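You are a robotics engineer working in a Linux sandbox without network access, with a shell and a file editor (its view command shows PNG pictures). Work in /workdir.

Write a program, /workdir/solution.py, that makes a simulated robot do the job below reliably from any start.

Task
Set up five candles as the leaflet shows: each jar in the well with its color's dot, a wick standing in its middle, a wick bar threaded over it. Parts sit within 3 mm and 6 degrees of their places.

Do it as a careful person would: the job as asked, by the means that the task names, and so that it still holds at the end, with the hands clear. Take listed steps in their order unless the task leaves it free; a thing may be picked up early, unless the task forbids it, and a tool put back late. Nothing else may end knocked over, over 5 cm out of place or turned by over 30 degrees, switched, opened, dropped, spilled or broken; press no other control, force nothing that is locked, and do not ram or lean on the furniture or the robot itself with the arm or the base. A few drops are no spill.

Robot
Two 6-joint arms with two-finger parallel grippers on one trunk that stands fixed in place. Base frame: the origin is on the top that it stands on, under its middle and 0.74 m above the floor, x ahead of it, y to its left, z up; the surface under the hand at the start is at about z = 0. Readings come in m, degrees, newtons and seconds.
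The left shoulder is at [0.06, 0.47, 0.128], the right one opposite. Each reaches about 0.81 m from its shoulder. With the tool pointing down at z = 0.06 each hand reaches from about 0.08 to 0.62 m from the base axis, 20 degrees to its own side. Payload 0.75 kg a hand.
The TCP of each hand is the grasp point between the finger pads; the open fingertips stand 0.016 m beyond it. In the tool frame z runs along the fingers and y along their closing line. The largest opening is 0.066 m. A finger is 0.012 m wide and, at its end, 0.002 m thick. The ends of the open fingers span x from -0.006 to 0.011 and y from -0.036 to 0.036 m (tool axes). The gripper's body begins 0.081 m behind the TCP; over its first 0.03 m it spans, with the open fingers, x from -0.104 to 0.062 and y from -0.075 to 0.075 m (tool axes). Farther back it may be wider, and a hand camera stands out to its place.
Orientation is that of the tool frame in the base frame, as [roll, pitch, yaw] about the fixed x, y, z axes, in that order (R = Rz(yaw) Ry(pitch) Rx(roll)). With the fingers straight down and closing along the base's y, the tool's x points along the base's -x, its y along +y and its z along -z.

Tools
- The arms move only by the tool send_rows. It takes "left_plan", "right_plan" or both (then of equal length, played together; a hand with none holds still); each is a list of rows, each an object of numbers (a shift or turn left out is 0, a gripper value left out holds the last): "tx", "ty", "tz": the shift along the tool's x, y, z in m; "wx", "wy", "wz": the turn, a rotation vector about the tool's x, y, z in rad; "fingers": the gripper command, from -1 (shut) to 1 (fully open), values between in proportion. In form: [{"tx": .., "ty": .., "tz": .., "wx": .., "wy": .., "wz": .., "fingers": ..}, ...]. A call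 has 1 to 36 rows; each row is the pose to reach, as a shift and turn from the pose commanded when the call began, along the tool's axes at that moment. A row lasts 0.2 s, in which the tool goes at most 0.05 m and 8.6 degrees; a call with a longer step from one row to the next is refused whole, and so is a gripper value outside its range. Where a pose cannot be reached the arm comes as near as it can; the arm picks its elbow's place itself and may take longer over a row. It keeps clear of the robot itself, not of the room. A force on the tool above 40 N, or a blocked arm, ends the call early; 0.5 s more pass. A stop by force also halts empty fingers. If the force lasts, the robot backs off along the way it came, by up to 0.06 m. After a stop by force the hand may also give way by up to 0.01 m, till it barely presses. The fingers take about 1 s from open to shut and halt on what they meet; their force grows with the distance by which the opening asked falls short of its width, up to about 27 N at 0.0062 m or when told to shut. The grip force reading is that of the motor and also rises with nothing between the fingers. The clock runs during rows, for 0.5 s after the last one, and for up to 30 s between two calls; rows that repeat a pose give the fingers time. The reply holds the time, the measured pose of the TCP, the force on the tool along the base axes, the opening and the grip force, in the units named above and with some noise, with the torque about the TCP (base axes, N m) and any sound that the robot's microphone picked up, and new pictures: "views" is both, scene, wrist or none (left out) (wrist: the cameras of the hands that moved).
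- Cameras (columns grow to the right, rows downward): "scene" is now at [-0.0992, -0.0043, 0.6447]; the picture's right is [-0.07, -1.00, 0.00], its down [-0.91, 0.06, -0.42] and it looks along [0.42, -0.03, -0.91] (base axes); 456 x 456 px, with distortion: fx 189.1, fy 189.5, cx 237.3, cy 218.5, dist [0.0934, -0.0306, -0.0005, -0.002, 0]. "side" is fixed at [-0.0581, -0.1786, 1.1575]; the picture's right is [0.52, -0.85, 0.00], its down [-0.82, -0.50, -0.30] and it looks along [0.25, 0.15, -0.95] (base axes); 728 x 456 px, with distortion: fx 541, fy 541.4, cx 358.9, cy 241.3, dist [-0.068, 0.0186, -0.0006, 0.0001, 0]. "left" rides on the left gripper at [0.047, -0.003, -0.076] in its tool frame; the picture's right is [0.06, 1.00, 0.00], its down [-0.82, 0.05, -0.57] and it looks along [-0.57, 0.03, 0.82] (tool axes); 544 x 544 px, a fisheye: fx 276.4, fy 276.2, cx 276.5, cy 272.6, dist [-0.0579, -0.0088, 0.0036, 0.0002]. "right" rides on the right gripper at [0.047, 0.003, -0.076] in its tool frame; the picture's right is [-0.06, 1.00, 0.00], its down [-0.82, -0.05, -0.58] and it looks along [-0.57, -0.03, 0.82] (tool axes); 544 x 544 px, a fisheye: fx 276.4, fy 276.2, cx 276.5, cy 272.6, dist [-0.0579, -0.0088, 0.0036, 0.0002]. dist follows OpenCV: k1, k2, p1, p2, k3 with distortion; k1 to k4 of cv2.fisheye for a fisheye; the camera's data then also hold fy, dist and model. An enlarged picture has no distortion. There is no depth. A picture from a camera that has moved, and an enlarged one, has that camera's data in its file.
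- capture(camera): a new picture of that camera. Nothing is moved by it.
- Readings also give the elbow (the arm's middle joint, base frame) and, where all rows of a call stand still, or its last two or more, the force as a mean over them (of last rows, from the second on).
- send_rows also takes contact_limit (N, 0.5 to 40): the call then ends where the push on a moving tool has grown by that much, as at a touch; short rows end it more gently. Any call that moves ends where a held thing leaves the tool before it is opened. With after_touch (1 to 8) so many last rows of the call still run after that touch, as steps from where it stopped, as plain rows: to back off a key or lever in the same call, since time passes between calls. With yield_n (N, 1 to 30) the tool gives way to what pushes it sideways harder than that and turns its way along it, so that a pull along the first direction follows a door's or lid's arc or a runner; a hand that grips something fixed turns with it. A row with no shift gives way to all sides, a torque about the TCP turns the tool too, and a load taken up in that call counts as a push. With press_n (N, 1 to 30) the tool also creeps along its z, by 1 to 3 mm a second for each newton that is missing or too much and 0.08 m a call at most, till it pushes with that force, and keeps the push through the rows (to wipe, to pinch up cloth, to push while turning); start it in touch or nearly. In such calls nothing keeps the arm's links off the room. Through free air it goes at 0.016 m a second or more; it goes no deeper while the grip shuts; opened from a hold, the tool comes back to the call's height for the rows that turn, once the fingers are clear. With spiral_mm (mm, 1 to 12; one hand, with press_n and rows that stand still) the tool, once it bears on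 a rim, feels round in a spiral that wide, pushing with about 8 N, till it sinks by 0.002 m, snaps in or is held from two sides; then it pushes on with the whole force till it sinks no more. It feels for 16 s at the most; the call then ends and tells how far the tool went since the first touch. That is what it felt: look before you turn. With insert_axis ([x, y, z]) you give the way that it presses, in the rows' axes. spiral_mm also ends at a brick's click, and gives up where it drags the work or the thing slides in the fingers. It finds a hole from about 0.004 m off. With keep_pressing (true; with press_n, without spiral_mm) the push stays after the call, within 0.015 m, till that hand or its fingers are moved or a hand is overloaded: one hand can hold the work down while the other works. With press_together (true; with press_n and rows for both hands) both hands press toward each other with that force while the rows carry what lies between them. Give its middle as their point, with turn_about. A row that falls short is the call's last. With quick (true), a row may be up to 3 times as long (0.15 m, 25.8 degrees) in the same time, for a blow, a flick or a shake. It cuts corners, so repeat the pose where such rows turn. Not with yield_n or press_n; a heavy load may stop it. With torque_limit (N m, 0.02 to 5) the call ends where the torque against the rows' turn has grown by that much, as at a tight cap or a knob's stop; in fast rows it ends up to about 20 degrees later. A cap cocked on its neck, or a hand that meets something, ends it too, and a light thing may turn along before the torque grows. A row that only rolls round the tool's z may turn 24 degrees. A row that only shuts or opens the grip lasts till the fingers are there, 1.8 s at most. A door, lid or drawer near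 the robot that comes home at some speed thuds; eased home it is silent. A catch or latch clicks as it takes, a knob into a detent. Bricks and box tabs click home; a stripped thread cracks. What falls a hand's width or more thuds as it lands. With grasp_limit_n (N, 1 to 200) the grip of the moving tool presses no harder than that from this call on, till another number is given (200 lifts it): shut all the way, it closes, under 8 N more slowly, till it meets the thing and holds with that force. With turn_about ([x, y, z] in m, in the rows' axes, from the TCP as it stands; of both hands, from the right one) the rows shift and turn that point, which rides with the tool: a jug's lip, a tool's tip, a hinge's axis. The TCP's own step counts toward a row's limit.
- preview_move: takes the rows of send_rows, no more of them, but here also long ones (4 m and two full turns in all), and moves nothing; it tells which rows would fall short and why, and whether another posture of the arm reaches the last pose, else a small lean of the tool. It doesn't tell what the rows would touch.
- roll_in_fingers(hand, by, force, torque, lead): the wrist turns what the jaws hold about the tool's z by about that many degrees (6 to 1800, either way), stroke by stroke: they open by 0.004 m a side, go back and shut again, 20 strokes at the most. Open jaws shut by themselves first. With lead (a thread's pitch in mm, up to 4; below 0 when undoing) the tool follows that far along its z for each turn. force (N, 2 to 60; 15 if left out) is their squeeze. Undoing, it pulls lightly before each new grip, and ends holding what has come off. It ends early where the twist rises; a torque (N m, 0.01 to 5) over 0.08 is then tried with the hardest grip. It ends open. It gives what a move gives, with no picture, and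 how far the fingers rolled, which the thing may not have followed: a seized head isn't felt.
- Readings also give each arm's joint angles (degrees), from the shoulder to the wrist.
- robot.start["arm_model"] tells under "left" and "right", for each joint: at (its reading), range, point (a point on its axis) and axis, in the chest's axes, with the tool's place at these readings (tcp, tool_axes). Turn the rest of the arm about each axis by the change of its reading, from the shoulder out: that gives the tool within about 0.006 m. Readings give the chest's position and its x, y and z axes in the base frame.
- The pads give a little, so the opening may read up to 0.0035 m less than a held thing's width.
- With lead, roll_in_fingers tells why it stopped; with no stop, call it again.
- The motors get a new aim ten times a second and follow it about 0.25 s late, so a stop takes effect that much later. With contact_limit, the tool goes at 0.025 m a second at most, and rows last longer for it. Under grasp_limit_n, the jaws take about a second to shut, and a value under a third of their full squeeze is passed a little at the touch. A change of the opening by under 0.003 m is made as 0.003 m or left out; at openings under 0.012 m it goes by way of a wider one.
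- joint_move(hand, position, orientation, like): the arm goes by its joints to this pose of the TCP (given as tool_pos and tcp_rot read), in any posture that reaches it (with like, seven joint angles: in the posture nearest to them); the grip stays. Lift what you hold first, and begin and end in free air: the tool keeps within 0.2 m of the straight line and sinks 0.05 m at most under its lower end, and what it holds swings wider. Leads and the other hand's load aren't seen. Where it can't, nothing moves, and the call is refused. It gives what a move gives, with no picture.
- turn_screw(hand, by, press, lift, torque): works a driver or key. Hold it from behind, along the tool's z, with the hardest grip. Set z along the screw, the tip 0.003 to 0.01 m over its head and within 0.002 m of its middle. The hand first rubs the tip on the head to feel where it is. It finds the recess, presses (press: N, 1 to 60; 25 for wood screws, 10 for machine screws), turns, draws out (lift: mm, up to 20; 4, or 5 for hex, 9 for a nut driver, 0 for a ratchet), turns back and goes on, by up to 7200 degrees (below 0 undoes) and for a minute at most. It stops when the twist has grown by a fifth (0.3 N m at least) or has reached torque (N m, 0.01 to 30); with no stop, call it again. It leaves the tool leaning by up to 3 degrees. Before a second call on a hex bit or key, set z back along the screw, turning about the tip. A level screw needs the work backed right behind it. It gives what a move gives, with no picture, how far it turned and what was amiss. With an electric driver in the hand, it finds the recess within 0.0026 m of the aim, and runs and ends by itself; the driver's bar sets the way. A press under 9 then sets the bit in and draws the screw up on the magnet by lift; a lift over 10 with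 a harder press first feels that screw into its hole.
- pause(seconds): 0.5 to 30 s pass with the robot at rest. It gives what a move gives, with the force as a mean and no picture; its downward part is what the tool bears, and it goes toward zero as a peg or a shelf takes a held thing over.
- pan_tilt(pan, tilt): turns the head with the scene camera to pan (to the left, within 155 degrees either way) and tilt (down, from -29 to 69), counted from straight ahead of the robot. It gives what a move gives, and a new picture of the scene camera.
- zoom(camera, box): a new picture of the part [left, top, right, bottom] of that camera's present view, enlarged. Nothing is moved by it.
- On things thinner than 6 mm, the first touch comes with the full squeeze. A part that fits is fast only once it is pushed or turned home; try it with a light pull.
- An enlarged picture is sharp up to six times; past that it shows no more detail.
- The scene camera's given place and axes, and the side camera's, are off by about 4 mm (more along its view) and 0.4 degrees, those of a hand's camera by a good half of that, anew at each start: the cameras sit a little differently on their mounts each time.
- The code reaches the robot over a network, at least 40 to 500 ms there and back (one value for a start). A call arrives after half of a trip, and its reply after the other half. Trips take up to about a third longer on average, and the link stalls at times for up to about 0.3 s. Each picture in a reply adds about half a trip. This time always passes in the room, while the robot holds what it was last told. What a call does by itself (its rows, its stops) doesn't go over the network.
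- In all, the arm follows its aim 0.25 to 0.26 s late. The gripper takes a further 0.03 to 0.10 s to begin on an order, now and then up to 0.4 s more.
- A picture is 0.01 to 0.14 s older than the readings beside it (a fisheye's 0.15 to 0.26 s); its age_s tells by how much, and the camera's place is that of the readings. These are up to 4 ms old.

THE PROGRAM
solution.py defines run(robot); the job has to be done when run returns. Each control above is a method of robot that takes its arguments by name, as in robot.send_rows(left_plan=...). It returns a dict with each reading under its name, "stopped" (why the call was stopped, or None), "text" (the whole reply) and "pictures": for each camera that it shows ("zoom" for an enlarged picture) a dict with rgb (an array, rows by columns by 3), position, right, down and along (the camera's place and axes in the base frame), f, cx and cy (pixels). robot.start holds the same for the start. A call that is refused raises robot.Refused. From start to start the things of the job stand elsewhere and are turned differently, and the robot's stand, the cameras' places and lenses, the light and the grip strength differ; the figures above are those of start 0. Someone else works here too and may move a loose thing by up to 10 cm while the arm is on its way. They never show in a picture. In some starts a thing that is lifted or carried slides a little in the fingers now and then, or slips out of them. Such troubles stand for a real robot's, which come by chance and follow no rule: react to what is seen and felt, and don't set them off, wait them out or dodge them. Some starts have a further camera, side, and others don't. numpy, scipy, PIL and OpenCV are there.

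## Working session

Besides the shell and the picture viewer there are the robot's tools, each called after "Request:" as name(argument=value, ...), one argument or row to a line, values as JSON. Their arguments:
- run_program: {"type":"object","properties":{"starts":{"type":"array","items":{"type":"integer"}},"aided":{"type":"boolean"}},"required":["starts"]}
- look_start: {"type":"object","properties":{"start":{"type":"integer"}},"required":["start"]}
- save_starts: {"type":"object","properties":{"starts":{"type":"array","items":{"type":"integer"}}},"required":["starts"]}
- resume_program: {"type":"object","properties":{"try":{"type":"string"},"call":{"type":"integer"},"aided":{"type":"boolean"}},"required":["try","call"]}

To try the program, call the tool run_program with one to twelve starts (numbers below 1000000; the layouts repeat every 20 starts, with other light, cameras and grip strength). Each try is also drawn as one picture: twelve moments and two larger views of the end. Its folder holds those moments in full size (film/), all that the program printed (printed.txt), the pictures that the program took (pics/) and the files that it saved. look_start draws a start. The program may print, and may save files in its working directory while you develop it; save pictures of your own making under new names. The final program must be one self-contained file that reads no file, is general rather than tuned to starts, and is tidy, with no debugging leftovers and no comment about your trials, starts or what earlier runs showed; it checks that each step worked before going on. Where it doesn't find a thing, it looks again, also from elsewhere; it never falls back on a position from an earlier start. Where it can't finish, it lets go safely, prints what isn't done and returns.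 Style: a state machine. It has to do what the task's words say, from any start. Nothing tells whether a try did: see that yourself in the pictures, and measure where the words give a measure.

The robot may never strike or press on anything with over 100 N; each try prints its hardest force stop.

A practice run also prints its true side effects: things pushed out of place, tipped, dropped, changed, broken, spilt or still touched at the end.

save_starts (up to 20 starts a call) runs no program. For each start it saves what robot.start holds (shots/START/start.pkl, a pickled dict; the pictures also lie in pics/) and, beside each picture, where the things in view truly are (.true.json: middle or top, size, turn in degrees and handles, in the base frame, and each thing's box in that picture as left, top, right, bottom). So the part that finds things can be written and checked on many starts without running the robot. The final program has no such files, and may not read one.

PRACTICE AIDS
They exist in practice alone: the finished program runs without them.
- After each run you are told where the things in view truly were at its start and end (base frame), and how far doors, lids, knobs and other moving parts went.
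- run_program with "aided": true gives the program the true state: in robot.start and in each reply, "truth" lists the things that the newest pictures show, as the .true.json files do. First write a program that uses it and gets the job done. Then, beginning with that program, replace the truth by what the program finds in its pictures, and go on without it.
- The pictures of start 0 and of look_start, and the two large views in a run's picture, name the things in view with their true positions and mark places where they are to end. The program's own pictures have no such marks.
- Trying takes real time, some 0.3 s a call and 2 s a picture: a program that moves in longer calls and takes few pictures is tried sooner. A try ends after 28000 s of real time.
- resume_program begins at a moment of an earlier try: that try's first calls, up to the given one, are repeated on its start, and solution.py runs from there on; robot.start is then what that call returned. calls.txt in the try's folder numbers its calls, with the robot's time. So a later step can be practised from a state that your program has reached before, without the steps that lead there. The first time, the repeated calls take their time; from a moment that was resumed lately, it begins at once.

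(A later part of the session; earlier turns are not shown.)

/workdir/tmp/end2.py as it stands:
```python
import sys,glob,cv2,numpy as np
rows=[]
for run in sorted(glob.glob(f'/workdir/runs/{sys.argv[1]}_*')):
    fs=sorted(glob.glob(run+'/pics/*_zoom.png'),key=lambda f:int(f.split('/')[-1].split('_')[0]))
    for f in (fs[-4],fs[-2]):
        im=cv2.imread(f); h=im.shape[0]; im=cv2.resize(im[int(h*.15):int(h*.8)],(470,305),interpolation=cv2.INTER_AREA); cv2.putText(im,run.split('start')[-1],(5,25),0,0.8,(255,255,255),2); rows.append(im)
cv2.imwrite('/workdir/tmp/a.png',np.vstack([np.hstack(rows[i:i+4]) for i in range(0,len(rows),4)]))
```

View /workdir/tmp/a.png

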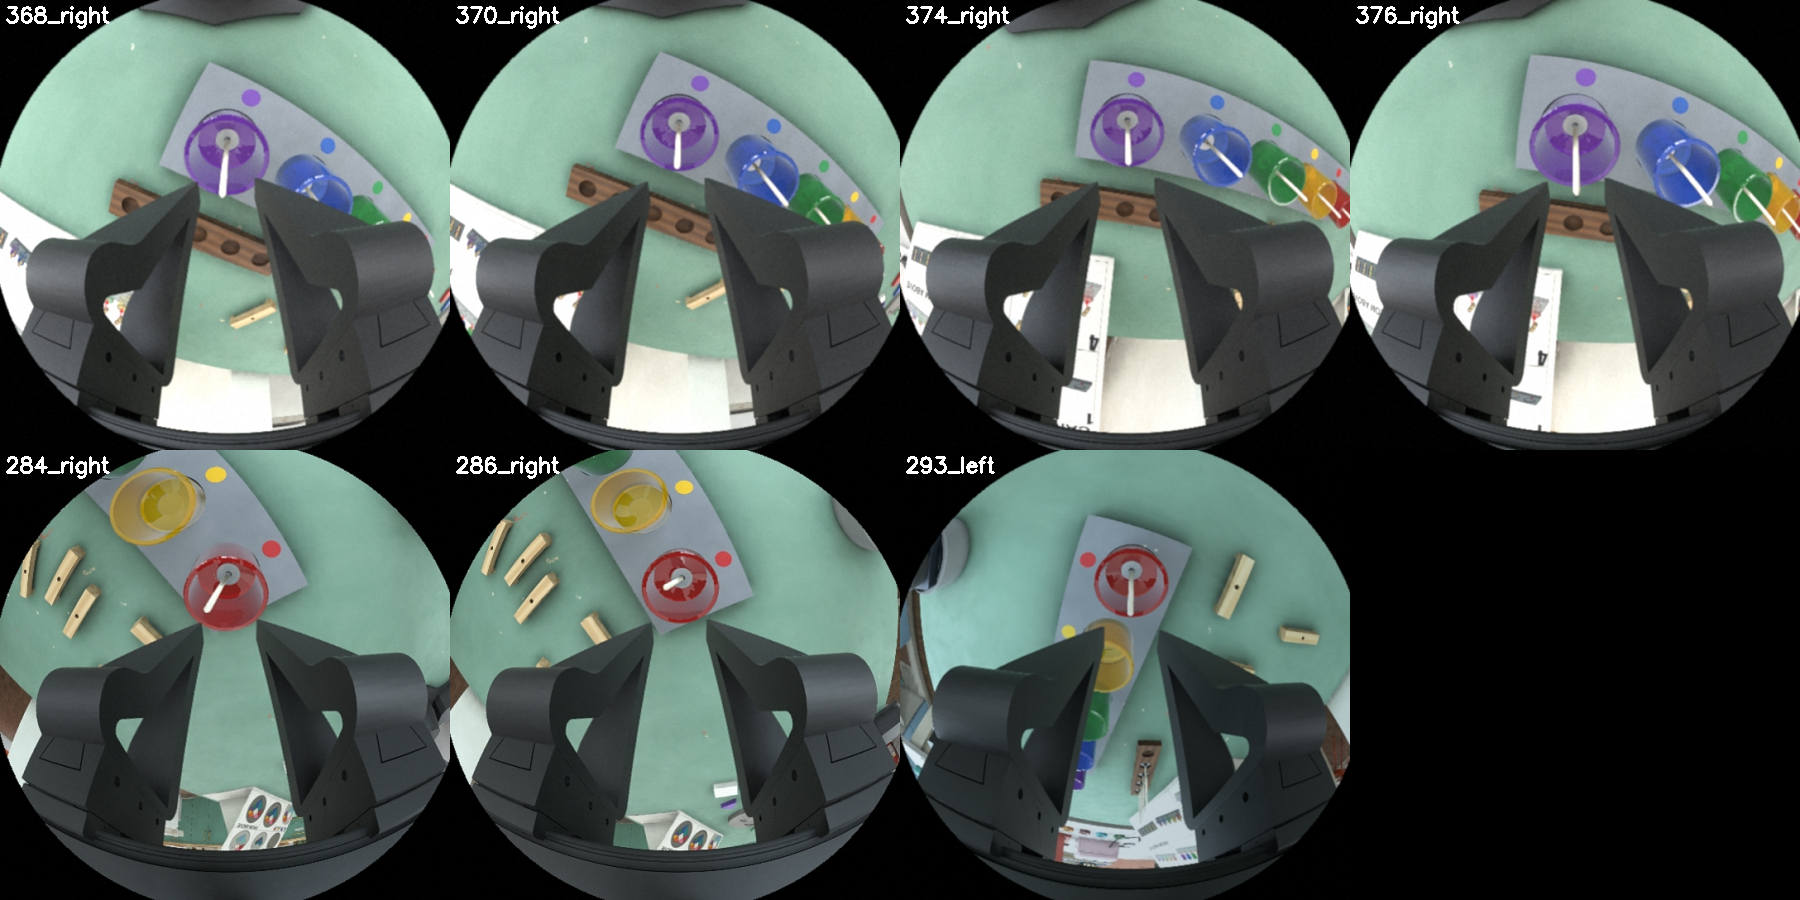

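```bash
cd /workdir && md5sum solution.py runs/041_start120/solution.py runs/040_start101/solution.py && grep -n -i "trial\|debug\|start [0-9]\|earlier\|todo\|imwrite\|imread\|\.note\|truth" solution.py; grep -n "print(" solution.py | cut -c1-140; grep -n "#" solution.py | cut -c1-150 | head -40
```

```text
9cb88bd9a249e0e43393b65bdcad585b  solution.py
9cb88bd9a249e0e43393b65bdcad585b  runs/041_start120/solution.py
9cb88bd9a249e0e43393b65bdcad585b  runs/040_start101/solution.py
1425:                print(f'{state.__name__}: {trouble}')
1430:        print('Not done, counted from the left: ' + ', '.join(undone) if undone else 'All five candles are set up.')
1535:            print('check: no wick stands out of the bar')
1632:        print('The slate with its five dots is not to be seen.')
1867:            print(f'check: the {self.part.name} is not in its place')
9:# Sizes of the parts, in metres.
19:# Ranges of hue, saturation and value.
33:# ---------------------------------------------------------------- geometry
125:# ---------------------------------------------------------------- pictures
256:# ---------------------------------------------------------------- fitting outlines to pictures
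257:# An outline is a function of the eye's place in the thing's own frame.
258:# It gives the points on the edges to be seen from there, and the edges' directions.
363:# ---------------------------------------------------------------- the parts' looks
449:# ---------------------------------------------------------------- finding things in a picture
528:# ---------------------------------------------------------------- the hand's shape, in the tool frame
529:# A finger's points are given in millimetres, their y counted outward from its tip's inner face.
566:# ---------------------------------------------------------------- an arm
577:    # Joint offsets, the shift of the base, the shift and the turn of the camera on its mount.
669:    # -- its camera
719:    # -- its moves
843:# ---------------------------------------------------------------- the things on the table
1225:# ---------------------------------------------------------------- planning
1229:# An arm takes a part with the tool at the pose grasp in the part's frame, and brings it to the pose goal.
1403:# ---------------------------------------------------------------- the job
1408:    # For each look of a hand at the slate: the swing, the tilt, the height, and the shift along the slate.
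1432:    # -- looking
1543:    # -- moving
1610:    # -- states: getting to know the table
1731:    # -- states: moving a part
1872:    # -- states: troubles and the end
```

Request:
run_program(
  starts=[2003,3005,4008,5010,6011,7012,8015,9017,10019,11000],
)

```text
start 2003: the program ran to its end; ended at 874 s after 533 calls; force stops 0; side effects: none; picture: runs/042_start2003/film.png
truly, at the start (base frame, m): red candle jar middle [0.232, -0.497, 0.031], turned -131.0 degrees; waxed wick middle [0.309, -0.106, 0.051], turned -87.0 degrees; wick bar middle [0.32, 0.148, 0.008], turned 13.0 degrees; yellow candle jar middle [0.211, -0.403, 0.031], turned -156.0 degrees; waxed wick middle [0.311, -0.146, 0.051], turned -87.0 degrees; wick bar middle [0.337, 0.097, 0.008], turned -2.0 degrees; green candle jar middle [0.397, 0.324, 0.031], turned 162.0 degrees; waxed wick middle [0.313, -0.186, 0.051], turned -87.0 degrees; wick bar middle [0.465, 0.095, 0.008], turned 125.0 degrees; blue candle jar middle [0.194, 0.263, 0.031], turned -74.0 degrees; waxed wick middle [0.315, -0.225, 0.051], turned -87.0 degrees; wick bar middle [0.289, 0.016, 0.008], turned 93.0 degrees; purple candle jar middle [0.304, 0.353, 0.031], turned -128.0 degrees; waxed wick middle [0.317, -0.265, 0.051], turned -87.0 degrees; wick bar middle [0.415, -0.061, 0.008], turned -47.0 degrees; wick holder middle [0.313, -0.186, 0.006], turned -87.0 degrees
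truly, at the end (base frame, m): red candle jar middle [0.21, 0.115, 0.04], turned -176.0 degrees; waxed wick middle [0.21, -0.051, 0.061], turned -90.0 degrees; wick bar middle [0.21, -0.131, 0.074], turned 180.0 degrees; yellow candle jar middle [0.211, 0.033, 0.04], turned -111.0 degrees; waxed wick middle [0.21, -0.133, 0.061], turned -104.0 degrees; wick bar middle [0.21, 0.032, 0.074], turned 0.0 degrees; green candle jar middle [0.21, -0.051, 0.04], turned 118.0 degrees; waxed wick middle [0.209, -0.214, 0.061], turned -75.0 degrees; wick bar middle [0.209, 0.114, 0.074], turned 180.0 degrees; blue candle jar middle [0.211, -0.133, 0.04], turned -90.0 degrees; waxed wick middle [0.21, 0.033, 0.061], turned -76.0 degrees; wick bar middle [0.21, -0.214, 0.074], turned 0.0 degrees; purple candle jar middle [0.21, -0.213, 0.04], turned -113.0 degrees; waxed wick middle [0.209, 0.114, 0.061], turned -76.0 degrees; wick bar middle [0.211, -0.051, 0.074], turned 180.0 degrees; red mosaic tile middle [0.207, 0.55, 0.008], turned -65.0 degrees
All five candles are set up.

start 3005: the program ran to its end; ended at 965 s after 543 calls; force stops 0; side effects: none; picture: runs/042_start3005/film.png
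truly, at the start (base frame, m): red candle jar middle [0.281, -0.508, 0.031], turned 103.0 degrees; waxed wick middle [0.381, -0.233, 0.051], turned -109.0 degrees; wick bar middle [0.37, -0.147, 0.008], turned 150.0 degrees; yellow candle jar middle [0.243, -0.632, 0.031], turned -36.0 degrees; waxed wick middle [0.368, -0.27, 0.051], turned -109.0 degrees; wick bar middle [0.111, 0.117, 0.008], turned -173.0 degrees; green candle jar middle [0.147, 0.209, 0.031], turned 148.0 degrees; waxed wick middle [0.355, -0.308, 0.051], turned -109.0 degrees; wick bar middle [0.498, 0.055, 0.008], turned -10.0 degrees; blue candle jar middle [0.308, 0.147, 0.031], turned -78.0 degrees; waxed wick middle [0.342, -0.346, 0.051], turned -109.0 degrees; wick bar middle [0.36, -0.053, 0.008], turned -177.0 degrees; purple candle jar middle [0.329, 0.256, 0.031], turned 96.0 degrees; waxed wick middle [0.329, -0.384, 0.051], turned -109.0 degrees; wick bar middle [0.349, 0.028, 0.008], turned 82.0 degrees; wick holder middle [0.355, -0.308, 0.006], turned -109.0 degrees
truly, at the end (base frame, m): red candle jar middle [0.21, 0.014, 0.04], turned -167.0 degrees; waxed wick middle [0.211, 0.013, 0.061], turned -89.0 degrees; wick bar middle [0.211, -0.15, 0.074], turned -180.0 degrees; yellow candle jar middle [0.21, -0.068, 0.04], turned 85.0 degrees; waxed wick middle [0.21, -0.068, 0.061], turned -89.0 degrees; wick bar middle [0.21, -0.231, 0.074], turned 0.0 degrees; green candle jar middle [0.21, -0.151, 0.04], turned 134.0 degrees; waxed wick middle [0.21, -0.151, 0.061], turned -104.0 degrees; wick bar middle [0.21, -0.313, 0.074], turned -180.0 degrees; blue candle jar middle [0.21, -0.231, 0.04], turned -93.0 degrees; waxed wick middle [0.211, -0.231, 0.061], turned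 -104.0 degrees; wick bar middle [0.211, -0.068, 0.074], turned 180.0 degrees; purple candle jar middle [0.211, -0.313, 0.04], turned 20.0 degrees; waxed wick middle [0.21, -0.314, 0.061], turned -74.0 degrees; wick bar middle [0.211, 0.013, 0.074], turned -180.0 degrees; blue mosaic tile middle [0.21, 0.55, 0.008], turned -10.0 degrees
All five candles are set up.

start 4008: the program ran to its end; ended at 798 s after 497 calls; force stops 0; side effects: none; picture: runs/042_start4008/film.png
truly, at the start (base frame, m): red candle jar middle [0.215, -0.502, 0.031], turned -80.0 degrees; waxed wick middle [0.358, -0.194, 0.051], turned -86.0 degrees; wick bar middle [0.369, -0.006, 0.008], turned -168.0 degrees; yellow candle jar middle [0.341, -0.448, 0.031], turned -153.0 degrees; waxed wick middle [0.361, -0.234, 0.051], turned -86.0 degrees; wick bar middle [0.396, 0.224, 0.008], turned -87.0 degrees; green candle jar middle [0.068, 0.137, 0.031], turned 37.0 degrees; waxed wick middle [0.364, -0.274, 0.051], turned -86.0 degrees; wick bar middle [0.319, -0.115, 0.008], turned -59.0 degrees; blue candle jar middle [0.324, 0.101, 0.031], turned 120.0 degrees; waxed wick middle [0.367, -0.314, 0.051], turned -86.0 degrees; wick bar middle [0.309, -0.047, 0.008], turned -178.0 degrees; purple candle jar middle [0.224, 0.234, 0.031], turned 158.0 degrees; waxed wick middle [0.37, -0.354, 0.051], turned -86.0 degrees; wick bar middle [0.474, 0.086, 0.008], turned 39.0 degrees; white mosaic tile middle [0.31, 0.5, 0.008], turned -105.0 degrees
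truly, at the end (base frame, m): red candle jar middle [0.21, 0.064, 0.04], turned 11.0 degrees; waxed wick middle [0.21, -0.017, 0.061], turned -89.0 degrees; wick bar middle [0.209, -0.1, 0.074], turned 180.0 degrees; yellow candle jar middle [0.21, -0.017, 0.04], turned -78.0 degrees; waxed wick middle [0.21, -0.101, 0.061], turned -103.0 degrees; wick bar middle [0.209, 0.064, 0.074], turned 0.0 degrees; green candle jar middle [0.21, -0.101, 0.04], turned 52.0 degrees; waxed wick middle [0.21, -0.181, 0.061], turned -104.0 degrees; wick bar middle [0.209, -0.017, 0.074], turned -180.0 degrees; blue candle jar middle [0.21, -0.181, 0.04], turned 120.0 degrees; waxed wick middle [0.21, -0.263, 0.061], turned -61.0 degrees; wick bar middle [0.209, -0.181, 0.074], turned -180.0 degrees; purple candle jar middle [0.21, -0.263, 0.04], turned -157.0 degrees; waxed wick middle [0.209, 0.064, 0.061], turned -76.0 degrees; wick bar middle [0.209, -0.263, 0.074], turned -180.0 degrees; red mosaic tile middle [0.207, 0.5, 0.008], turned -65.0 degrees
All five candles are set up.

start 5010: the program ran to its end; ended at 940 s after 517 calls; force stops 0; side effects: none; picture: runs/042_start5010/film.png
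truly, at the start (base frame, m): red candle jar middle [0.401, -0.625, 0.031], turned -115.0 degrees; waxed wick middle [0.374, -0.383, 0.051], turned -100.0 degrees; wick bar middle [0.266, 0.087, 0.008], turned 121.0 degrees; yellow candle jar middle [0.198, -0.617, 0.031], turned -53.0 degrees; waxed wick middle [0.367, -0.422, 0.051], turned -100.0 degrees; wick bar middle [0.522, -0.065, 0.008], turned 16.0 degrees; green candle jar middle [0.212, -0.033, 0.031], turned -108.0 degrees; waxed wick middle [0.36, -0.461, 0.051], turned -100.0 degrees; wick bar middle [0.456, 0.002, 0.008], turned -48.0 degrees; blue candle jar middle [0.324, -0.041, 0.031], turned -98.0 degrees; waxed wick middle [0.353, -0.501, 0.051], turned -100.0 degrees; wick bar middle [0.499, -0.225, 0.008], turned 96.0 degrees; purple candle jar middle [0.297, 0.181, 0.031], turned -40.0 degrees; waxed wick middle [0.346, -0.54, 0.051], turned -100.0 degrees; wick bar middle [0.41, -0.237, 0.008], turned 40.0 degrees; purple mosaic tile middle [0.374, 0.408, 0.008], turned 110.0 degrees
truly, at the end (base frame, m): red candle jar middle [0.26, -0.135, 0.04], turned -10.0 degrees; waxed wick middle [0.26, -0.136, 0.061], turned -90.0 degrees; wick bar middle [0.26, -0.383, 0.074], turned 0.0 degrees; yellow candle jar middle [0.261, -0.217, 0.04], turned 53.0 degrees; waxed wick middle [0.26, -0.3, 0.061], turned -119.0 degrees; wick bar middle [0.26, -0.299, 0.074], turned 0.0 degrees; green candle jar middle [0.259, -0.3, 0.04], turned -123.0 degrees; waxed wick middle [0.26, -0.381, 0.061], turned -119.0 degrees; wick bar middle [0.26, -0.464, 0.074], turned 180.0 degrees; blue candle jar middle [0.261, -0.381, 0.04], turned -98.0 degrees; waxed wick middle [0.261, -0.464, 0.061], turned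 -88.0 degrees; wick bar middle [0.26, -0.217, 0.074], turned 0.0 degrees; purple candle jar middle [0.261, -0.463, 0.04], turned 172.0 degrees; waxed wick middle [0.26, -0.218, 0.061], turned 16.0 degrees; wick bar middle [0.26, -0.136, 0.074], turned 0.0 degrees; blue mosaic tile middle [0.26, 0.4, 0.008], turned -10.0 degrees
All five candles are set up.

start 6011: the program ran to its end; ended at 781 s after 518 calls; force stops 0; side effects: none; picture: runs/042_start6011/film.png
truly, at the start (base frame, m): red candle jar middle [0.259, -0.5, 0.031], turned -47.0 degrees; waxed wick middle [0.365, -0.265, 0.051], turned -89.0 degrees; wick bar middle [0.518, 0.078, 0.008], turned 23.0 degrees; yellow candle jar middle [0.321, -0.625, 0.031], turned 64.0 degrees; waxed wick middle [0.365, -0.305, 0.051], turned -89.0 degrees; wick bar middle [0.436, -0.123, 0.008], turned 148.0 degrees; green candle jar middle [0.22, 0.094, 0.031], turned 111.0 degrees; waxed wick middle [0.366, -0.345, 0.051], turned -89.0 degrees; wick bar middle [0.359, -0.091, 0.008], turned 78.0 degrees; blue candle jar middle [0.316, 0.079, 0.031], turned -64.0 degrees; waxed wick middle [0.367, -0.385, 0.051], turned -89.0 degrees; wick bar middle [0.528, -0.085, 0.008], turned -149.0 degrees; purple candle jar middle [0.267, 0.241, 0.031], turned 169.0 degrees; waxed wick middle [0.368, -0.425, 0.051], turned -89.0 degrees; wick bar middle [0.469, -0.212, 0.008], turned -23.0 degrees; purple mosaic tile middle [0.374, 0.508, 0.008], turned 110.0 degrees
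truly, at the end (base frame, m): red candle jar middle [0.26, -0.036, 0.04], turned 28.0 degrees; waxed wick middle [0.259, -0.036, 0.061], turned -104.0 degrees; wick bar middle [0.261, -0.363, 0.074], turned 180.0 degrees; yellow candle jar middle [0.259, -0.117, 0.04], turned 154.0 degrees; waxed wick middle [0.259, -0.118, 0.061], turned -104.0 degrees; wick bar middle [0.26, -0.199, 0.074], turned -180.0 degrees; green candle jar middle [0.26, -0.199, 0.04], turned 97.0 degrees; waxed wick middle [0.26, -0.199, 0.061], turned -106.0 degrees; wick bar middle [0.26, -0.036, 0.074], turned 1.0 degrees; blue candle jar middle [0.261, -0.281, 0.04], turned -79.0 degrees; waxed wick middle [0.26, -0.281, 0.061], turned -105.0 degrees; wick bar middle [0.26, -0.28, 0.074], turned -180.0 degrees; purple candle jar middle [0.26, -0.363, 0.04], turned 94.0 degrees; waxed wick middle [0.26, -0.363, 0.061], turned -58.0 degrees; wick bar middle [0.259, -0.117, 0.074], turned 0.0 degrees; blue mosaic tile middle [0.26, 0.5, 0.008], turned -10.0 degrees
All five candles are set up.

start 7012: the program ran to its end; ended at 1103 s after 588 calls; force stops 0; side effects: none; picture: runs/042_start7012/film.png
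truly, at the start (base frame, m): red candle jar middle [0.356, -0.431, 0.031], turned -41.0 degrees; waxed wick middle [0.348, -0.167, 0.051], turned -85.0 degrees; wick bar middle [0.386, 0.1, 0.008], turned 10.0 degrees; yellow candle jar middle [0.212, -0.561, 0.031], turned -36.0 degrees; waxed wick middle [0.352, -0.207, 0.051], turned -85.0 degrees; wick bar middle [0.478, 0.034, 0.008], turned -174.0 degrees; green candle jar middle [0.145, 0.13, 0.031], turned -85.0 degrees; waxed wick middle [0.356, -0.247, 0.051], turned -85.0 degrees; wick bar middle [0.426, -0.097, 0.008], turned 32.0 degrees; blue candle jar middle [0.365, 0.21, 0.031], turned -66.0 degrees; waxed wick middle [0.36, -0.287, 0.051], turned -85.0 degrees; wick bar middle [0.478, -0.016, 0.008], turned 21.0 degrees; purple candle jar middle [0.398, 0.365, 0.031], turned 87.0 degrees; waxed wick middle [0.363, -0.326, 0.051], turned -85.0 degrees; wick bar middle [0.555, 0.109, 0.008], turned -60.0 degrees; wick holder middle [0.356, -0.247, 0.006], turned -85.0 degrees
truly, at the end (base frame, m): red candle jar middle [0.261, 0.064, 0.04], turned 22.0 degrees; waxed wick middle [0.259, -0.017, 0.061], turned -89.0 degrees; wick bar middle [0.261, 0.063, 0.074], turned 0.0 degrees; yellow candle jar middle [0.26, -0.017, 0.04], turned 54.0 degrees; waxed wick middle [0.259, -0.099, 0.061], turned -105.0 degrees; wick bar middle [0.261, -0.263, 0.074], turned 0.0 degrees; green candle jar middle [0.26, -0.099, 0.04], turned -101.0 degrees; waxed wick middle [0.26, -0.182, 0.061], turned -104.0 degrees; wick bar middle [0.261, -0.017, 0.074], turned 0.0 degrees; blue candle jar middle [0.261, -0.182, 0.04], turned -177.0 degrees; waxed wick middle [0.26, -0.264, 0.061], turned -74.0 degrees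; wick bar middle [0.259, -0.098, 0.074], turned 0.0 degrees; purple candle jar middle [0.26, -0.263, 0.04], turned -15.0 degrees; waxed wick middle [0.261, 0.064, 0.061], turned -76.0 degrees; wick bar middle [0.261, -0.182, 0.074], turned -180.0 degrees; red mosaic tile middle [0.257, 0.5, 0.008], turned -65.0 degrees
approach: no free way
lift: the purple jar has slid in the fingers
All five candles are set up.

start 8015: the program ran to its end; ended at 952 s after 555 calls; force stops 0; side effects: none; picture: runs/042_start8015/film.png
truly, at the start (base frame, m): red candle jar middle [0.42, -0.541, 0.031], turned 44.0 degrees; waxed wick middle [0.414, -0.208, 0.051], turned -107.0 degrees; wick bar middle [0.461, 0.183, 0.008], turned -61.0 degrees; yellow candle jar middle [0.323, -0.472, 0.031], turned -17.0 degrees; waxed wick middle [0.403, -0.246, 0.051], turned -107.0 degrees; wick bar middle [0.443, 0.028, 0.008], turned -154.0 degrees; green candle jar middle [0.368, 0.302, 0.031], turned 116.0 degrees; waxed wick middle [0.391, -0.284, 0.051], turned -107.0 degrees; wick bar middle [0.415, 0.107, 0.008], turned 21.0 degrees; blue candle jar middle [0.337, 0.186, 0.031], turned -113.0 degrees; waxed wick middle [0.379, -0.323, 0.051], turned -107.0 degrees; wick bar middle [0.395, -0.044, 0.008], turned -17.0 degrees; purple candle jar middle [0.127, 0.228, 0.031], turned -49.0 degrees; waxed wick middle [0.368, -0.361, 0.051], turned -107.0 degrees; wick bar middle [0.399, -0.129, 0.008], turned -148.0 degrees; wick holder middle [0.391, -0.284, 0.006], turned -107.0 degrees
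truly, at the end (base frame, m): red candle jar middle [0.26, 0.065, 0.04], turned 134.0 degrees; waxed wick middle [0.26, -0.018, 0.061], turned -104.0 degrees; wick bar middle [0.261, 0.064, 0.074], turned 0.0 degrees; yellow candle jar middle [0.26, -0.018, 0.04], turned 43.0 degrees; waxed wick middle [0.26, -0.1, 0.061], turned -105.0 degrees; wick bar middle [0.26, -0.18, 0.074], turned 180.0 degrees; green candle jar middle [0.26, -0.101, 0.04], turned 71.0 degrees; waxed wick middle [0.26, -0.182, 0.061], turned -105.0 degrees; wick bar middle [0.259, -0.263, 0.074], turned -180.0 degrees; blue candle jar middle [0.26, -0.181, 0.04], turned 169.0 degrees; waxed wick middle [0.26, -0.263, 0.061], turned -90.0 degrees; wick bar middle [0.261, -0.1, 0.074], turned 0.0 degrees; purple candle jar middle [0.26, -0.263, 0.04], turned -64.0 degrees; waxed wick middle [0.259, 0.064, 0.061], turned -76.0 degrees; wick bar middle [0.261, -0.017, 0.074], turned -180.0 degrees; red mosaic tile middle [0.257, 0.5, 0.008], turned -65.0 degrees
All five candles are set up.

start 9017: the program ran to its end; ended at 806 s after 519 calls; force stops 0; side effects: none; picture: runs/042_start9017/film.png
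truly, at the start (base frame, m): red candle jar middle [0.392, -0.522, 0.031], turned -73.0 degrees; waxed wick middle [0.384, -0.254, 0.051], turned -75.0 degrees; wick bar middle [0.368, 0.043, 0.008], turned 92.0 degrees; yellow candle jar middle [0.199, -0.438, 0.031], turned -53.0 degrees; waxed wick middle [0.394, -0.292, 0.051], turned -75.0 degrees; wick bar middle [0.504, 0.036, 0.008], turned 20.0 degrees; green candle jar middle [0.256, 0.172, 0.031], turned 2.0 degrees; waxed wick middle [0.405, -0.331, 0.051], turned -75.0 degrees; wick bar middle [0.418, -0.054, 0.008], turned 6.0 degrees; blue candle jar middle [0.121, 0.028, 0.031], turned -73.0 degrees; waxed wick middle [0.415, -0.369, 0.051], turned -75.0 degrees; wick bar middle [0.399, -0.102, 0.008], turned 4.0 degrees; purple candle jar middle [0.342, 0.26, 0.031], turned 43.0 degrees; waxed wick middle [0.426, -0.408, 0.051], turned -75.0 degrees; wick bar middle [0.434, -0.16, 0.008], turned -155.0 degrees; leaflet middle [0.581, -0.453, 0.133], turned -90.0 degrees
truly, at the end (base frame, m): red candle jar middle [0.26, 0.014, 0.04], turned 2.0 degrees; waxed wick middle [0.26, 0.014, 0.061], turned -104.0 degrees; wick bar middle [0.261, 0.014, 0.074], turned 180.0 degrees; yellow candle jar middle [0.261, -0.067, 0.04], turned -7.0 degrees; waxed wick middle [0.261, -0.068, 0.061], turned -91.0 degrees; wick bar middle [0.26, -0.23, 0.074], turned 0.0 degrees; green candle jar middle [0.261, -0.151, 0.04], turned -29.0 degrees; waxed wick middle [0.26, -0.15, 0.061], turned -91.0 degrees; wick bar middle [0.26, -0.15, 0.074], turned 0.0 degrees; blue candle jar middle [0.261, -0.232, 0.04], turned -59.0 degrees; waxed wick middle [0.261, -0.231, 0.061], turned -105.0 degrees; wick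 bar middle [0.26, -0.068, 0.074], turned 0.0 degrees; purple candle jar middle [0.26, -0.313, 0.04], turned -47.0 degrees; waxed wick middle [0.259, -0.314, 0.061], turned -89.0 degrees; wick bar middle [0.26, -0.313, 0.074], turned -180.0 degrees; blue mosaic tile middle [0.26, 0.55, 0.008], turned -10.0 degrees
All five candles are set up.

start 10019: the program ran to its end; ended at 942 s after 508 calls; force stops 0; side effects: none; picture: runs/042_start10019/film.png
truly, at the start (base frame, m): red candle jar middle [0.083, -0.309, 0.031], turned -136.0 degrees; waxed wick middle [0.336, -0.146, 0.051], turned -80.0 degrees; wick bar middle [0.304, 0.194, 0.008], turned 43.0 degrees; yellow candle jar middle [0.247, -0.451, 0.031], turned 72.0 degrees; waxed wick middle [0.343, -0.185, 0.051], turned -80.0 degrees; wick bar middle [0.511, 0.17, 0.008], turned 105.0 degrees; green candle jar middle [0.152, 0.255, 0.031], turned -128.0 degrees; waxed wick middle [0.35, -0.225, 0.051], turned -80.0 degrees; wick bar middle [0.316, 0.074, 0.008], turned -20.0 degrees; blue candle jar middle [0.252, 0.324, 0.031], turned 113.0 degrees; waxed wick middle [0.357, -0.264, 0.051], turned -80.0 degrees; wick bar middle [0.335, -0.004, 0.008], turned 4.0 degrees; purple candle jar middle [0.343, 0.364, 0.031], turned -108.0 degrees; waxed wick middle [0.363, -0.303, 0.051], turned -80.0 degrees; wick bar middle [0.326, -0.056, 0.008], turned 1.0 degrees; wick holder middle [0.35, -0.225, 0.006], turned -80.0 degrees
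truly, at the end (base frame, m): red candle jar middle [0.21, 0.065, 0.04], turned -135.0 degrees; waxed wick middle [0.21, -0.018, 0.061], turned -90.0 degrees; wick bar middle [0.211, -0.265, 0.074], turned 0.0 degrees; yellow candle jar middle [0.21, -0.018, 0.04], turned 147.0 degrees; waxed wick middle [0.209, -0.1, 0.061], turned -104.0 degrees; wick bar middle [0.211, -0.181, 0.074], turned 0.0 degrees; green candle jar middle [0.21, -0.101, 0.04], turned -144.0 degrees; waxed wick middle [0.211, -0.183, 0.061], turned -104.0 degrees; wick bar middle [0.209, 0.063, 0.074], turned 0.0 degrees; blue candle jar middle [0.211, -0.182, 0.04], turned 68.0 degrees; waxed wick middle [0.21, -0.264, 0.061], turned -59.0 degrees; wick bar middle [0.21, -0.099, 0.074], turned 0.0 degrees; purple candle jar middle [0.21, -0.264, 0.04], turned -107.0 degrees; waxed wick middle [0.209, 0.064, 0.061], turned -76.0 degrees; wick bar middle [0.209, -0.017, 0.074], turned 0.0 degrees; red mosaic tile middle [0.207, 0.5, 0.008], turned -65.0 degrees
All five candles are set up.

start 11000: the program ran to its end; ended at 876 s after 511 calls; force stops 0; side effects: none; picture: runs/042_start11000/film.png
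truly, at the start (base frame, m): red candle jar middle [0.394, -0.389, 0.031], turned 82.0 degrees; waxed wick middle [0.314, -0.097, 0.051], turned -86.0 degrees; wick bar middle [0.412, -0.128, 0.008], turned -133.0 degrees; yellow candle jar middle [0.334, -0.512, 0.031], turned 169.0 degrees; waxed wick middle [0.317, -0.137, 0.051], turned -86.0 degrees; wick bar middle [0.022, 0.228, 0.008], turned 32.0 degrees; green candle jar middle [0.16, 0.364, 0.031], turned -16.0 degrees; waxed wick middle [0.32, -0.177, 0.051], turned -86.0 degrees; wick bar middle [0.304, 0.117, 0.008], turned 100.0 degrees; blue candle jar middle [0.253, 0.213, 0.031], turned -61.0 degrees; waxed wick middle [0.323, -0.216, 0.051], turned -86.0 degrees; wick bar middle [0.379, 0.242, 0.008], turned 27.0 degrees; purple candle jar middle [0.437, 0.342, 0.031], turned 29.0 degrees; waxed wick middle [0.326, -0.256, 0.051], turned -86.0 degrees; wick bar middle [0.403, 0.029, 0.008], turned -59.0 degrees; leaflet middle [0.553, -0.418, 0.133], turned -92.0 degrees
truly, at the end (base frame, m): red candle jar middle [0.21, 0.115, 0.04], turned 141.0 degrees; waxed wick middle [0.209, 0.114, 0.061], turned -92.0 degrees; wick bar middle [0.21, -0.05, 0.074], turned -180.0 degrees; yellow candle jar middle [0.21, 0.033, 0.04], turned -101.0 degrees; waxed wick middle [0.21, -0.051, 0.061], turned -90.0 degrees; wick bar middle [0.21, 0.114, 0.074], turned 180.0 degrees; green candle jar middle [0.21, -0.051, 0.04], turned -47.0 degrees; waxed wick middle [0.21, -0.133, 0.061], turned -104.0 degrees; wick bar middle [0.21, -0.213, 0.074], turned 1.0 degrees; blue candle jar middle [0.21, -0.133, 0.04], turned -76.0 degrees; waxed wick middle [0.211, -0.214, 0.061], turned -75.0 degrees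; wick bar middle [0.209, -0.132, 0.074], turned -180.0 degrees; purple candle jar middle [0.211, -0.213, 0.04], turned -16.0 degrees; waxed wick middle [0.21, 0.033, 0.061], turned -76.0 degrees; wick bar middle [0.21, 0.032, 0.074], turned 0.0 degrees; red mosaic tile middle [0.207, 0.55, 0.008], turned -65.0 degrees
All five candles are set up.
```

```bash
cd /workdir && python3 tmp/end2.py 042 && md5sum solution.py runs/042_start7012/solution.py && cat runs/04[012]_*/printed.txt | sort | uniq -c | cut -c1-130
```

```text
9cb88bd9a249e0e43393b65bdcad585b  solution.py
9cb88bd9a249e0e43393b65bdcad585b  runs/042_start7012/solution.py
     30 All five candles are set up.
      1 approach: no free way
      1 carry: stopped in row 5 (left hand): the held thing left the tool; the commanded pose is now the measured one
      1 carry: stopped in row 6 (right hand): the held thing left the tool; the commanded pose is now the measured one
      2 check: the wick is not in its place
      1 lift: the purple jar has slid in the fingers
```

View /workdir/tmp/a.png

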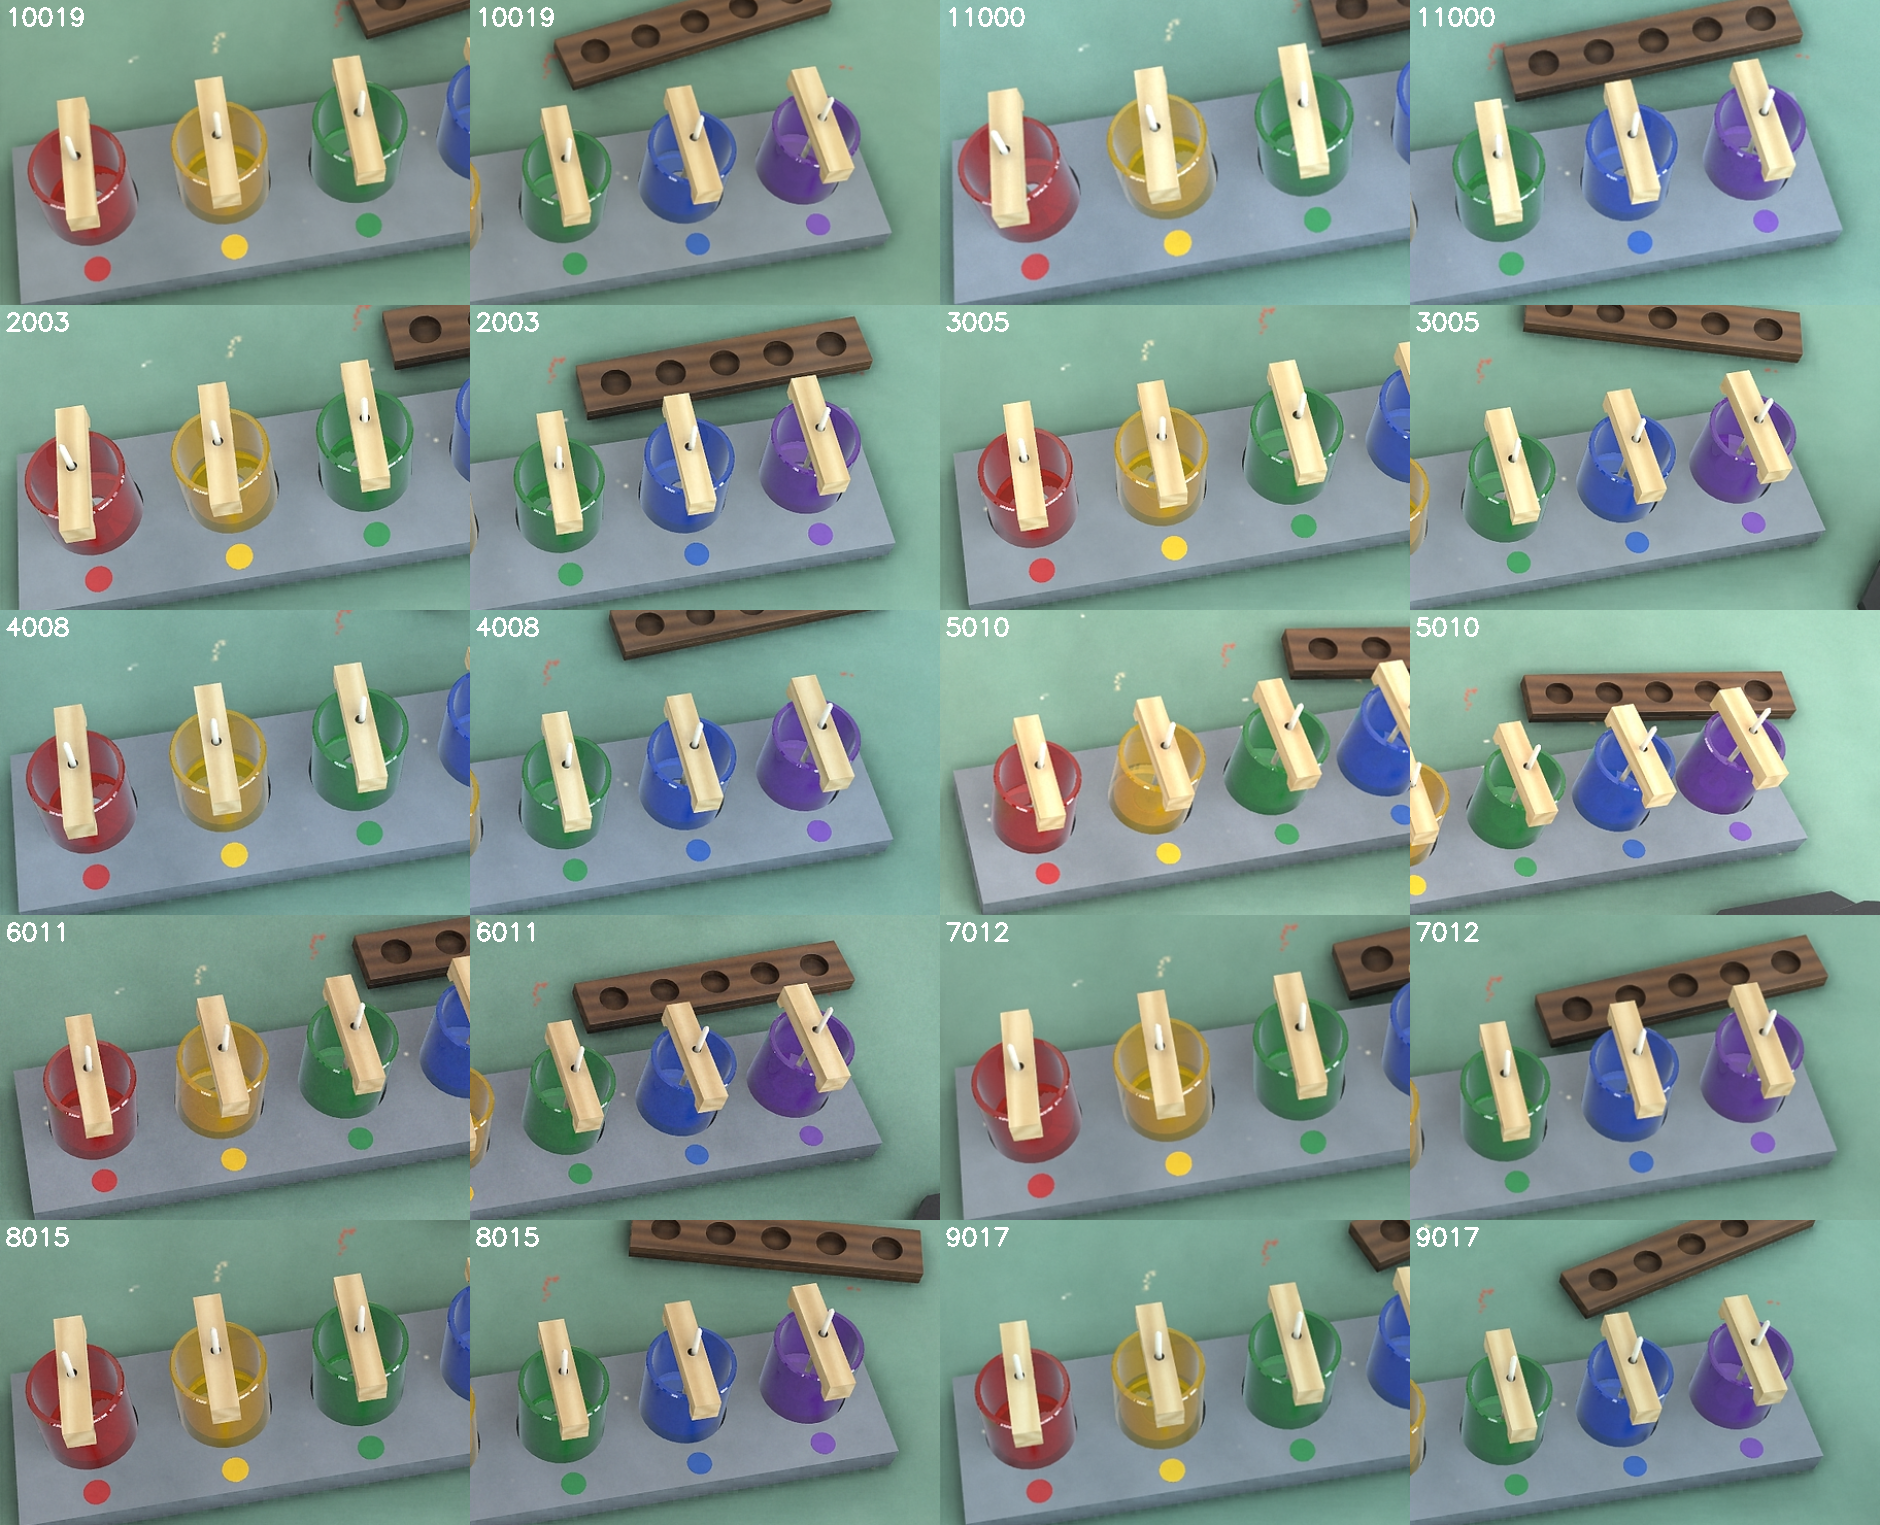

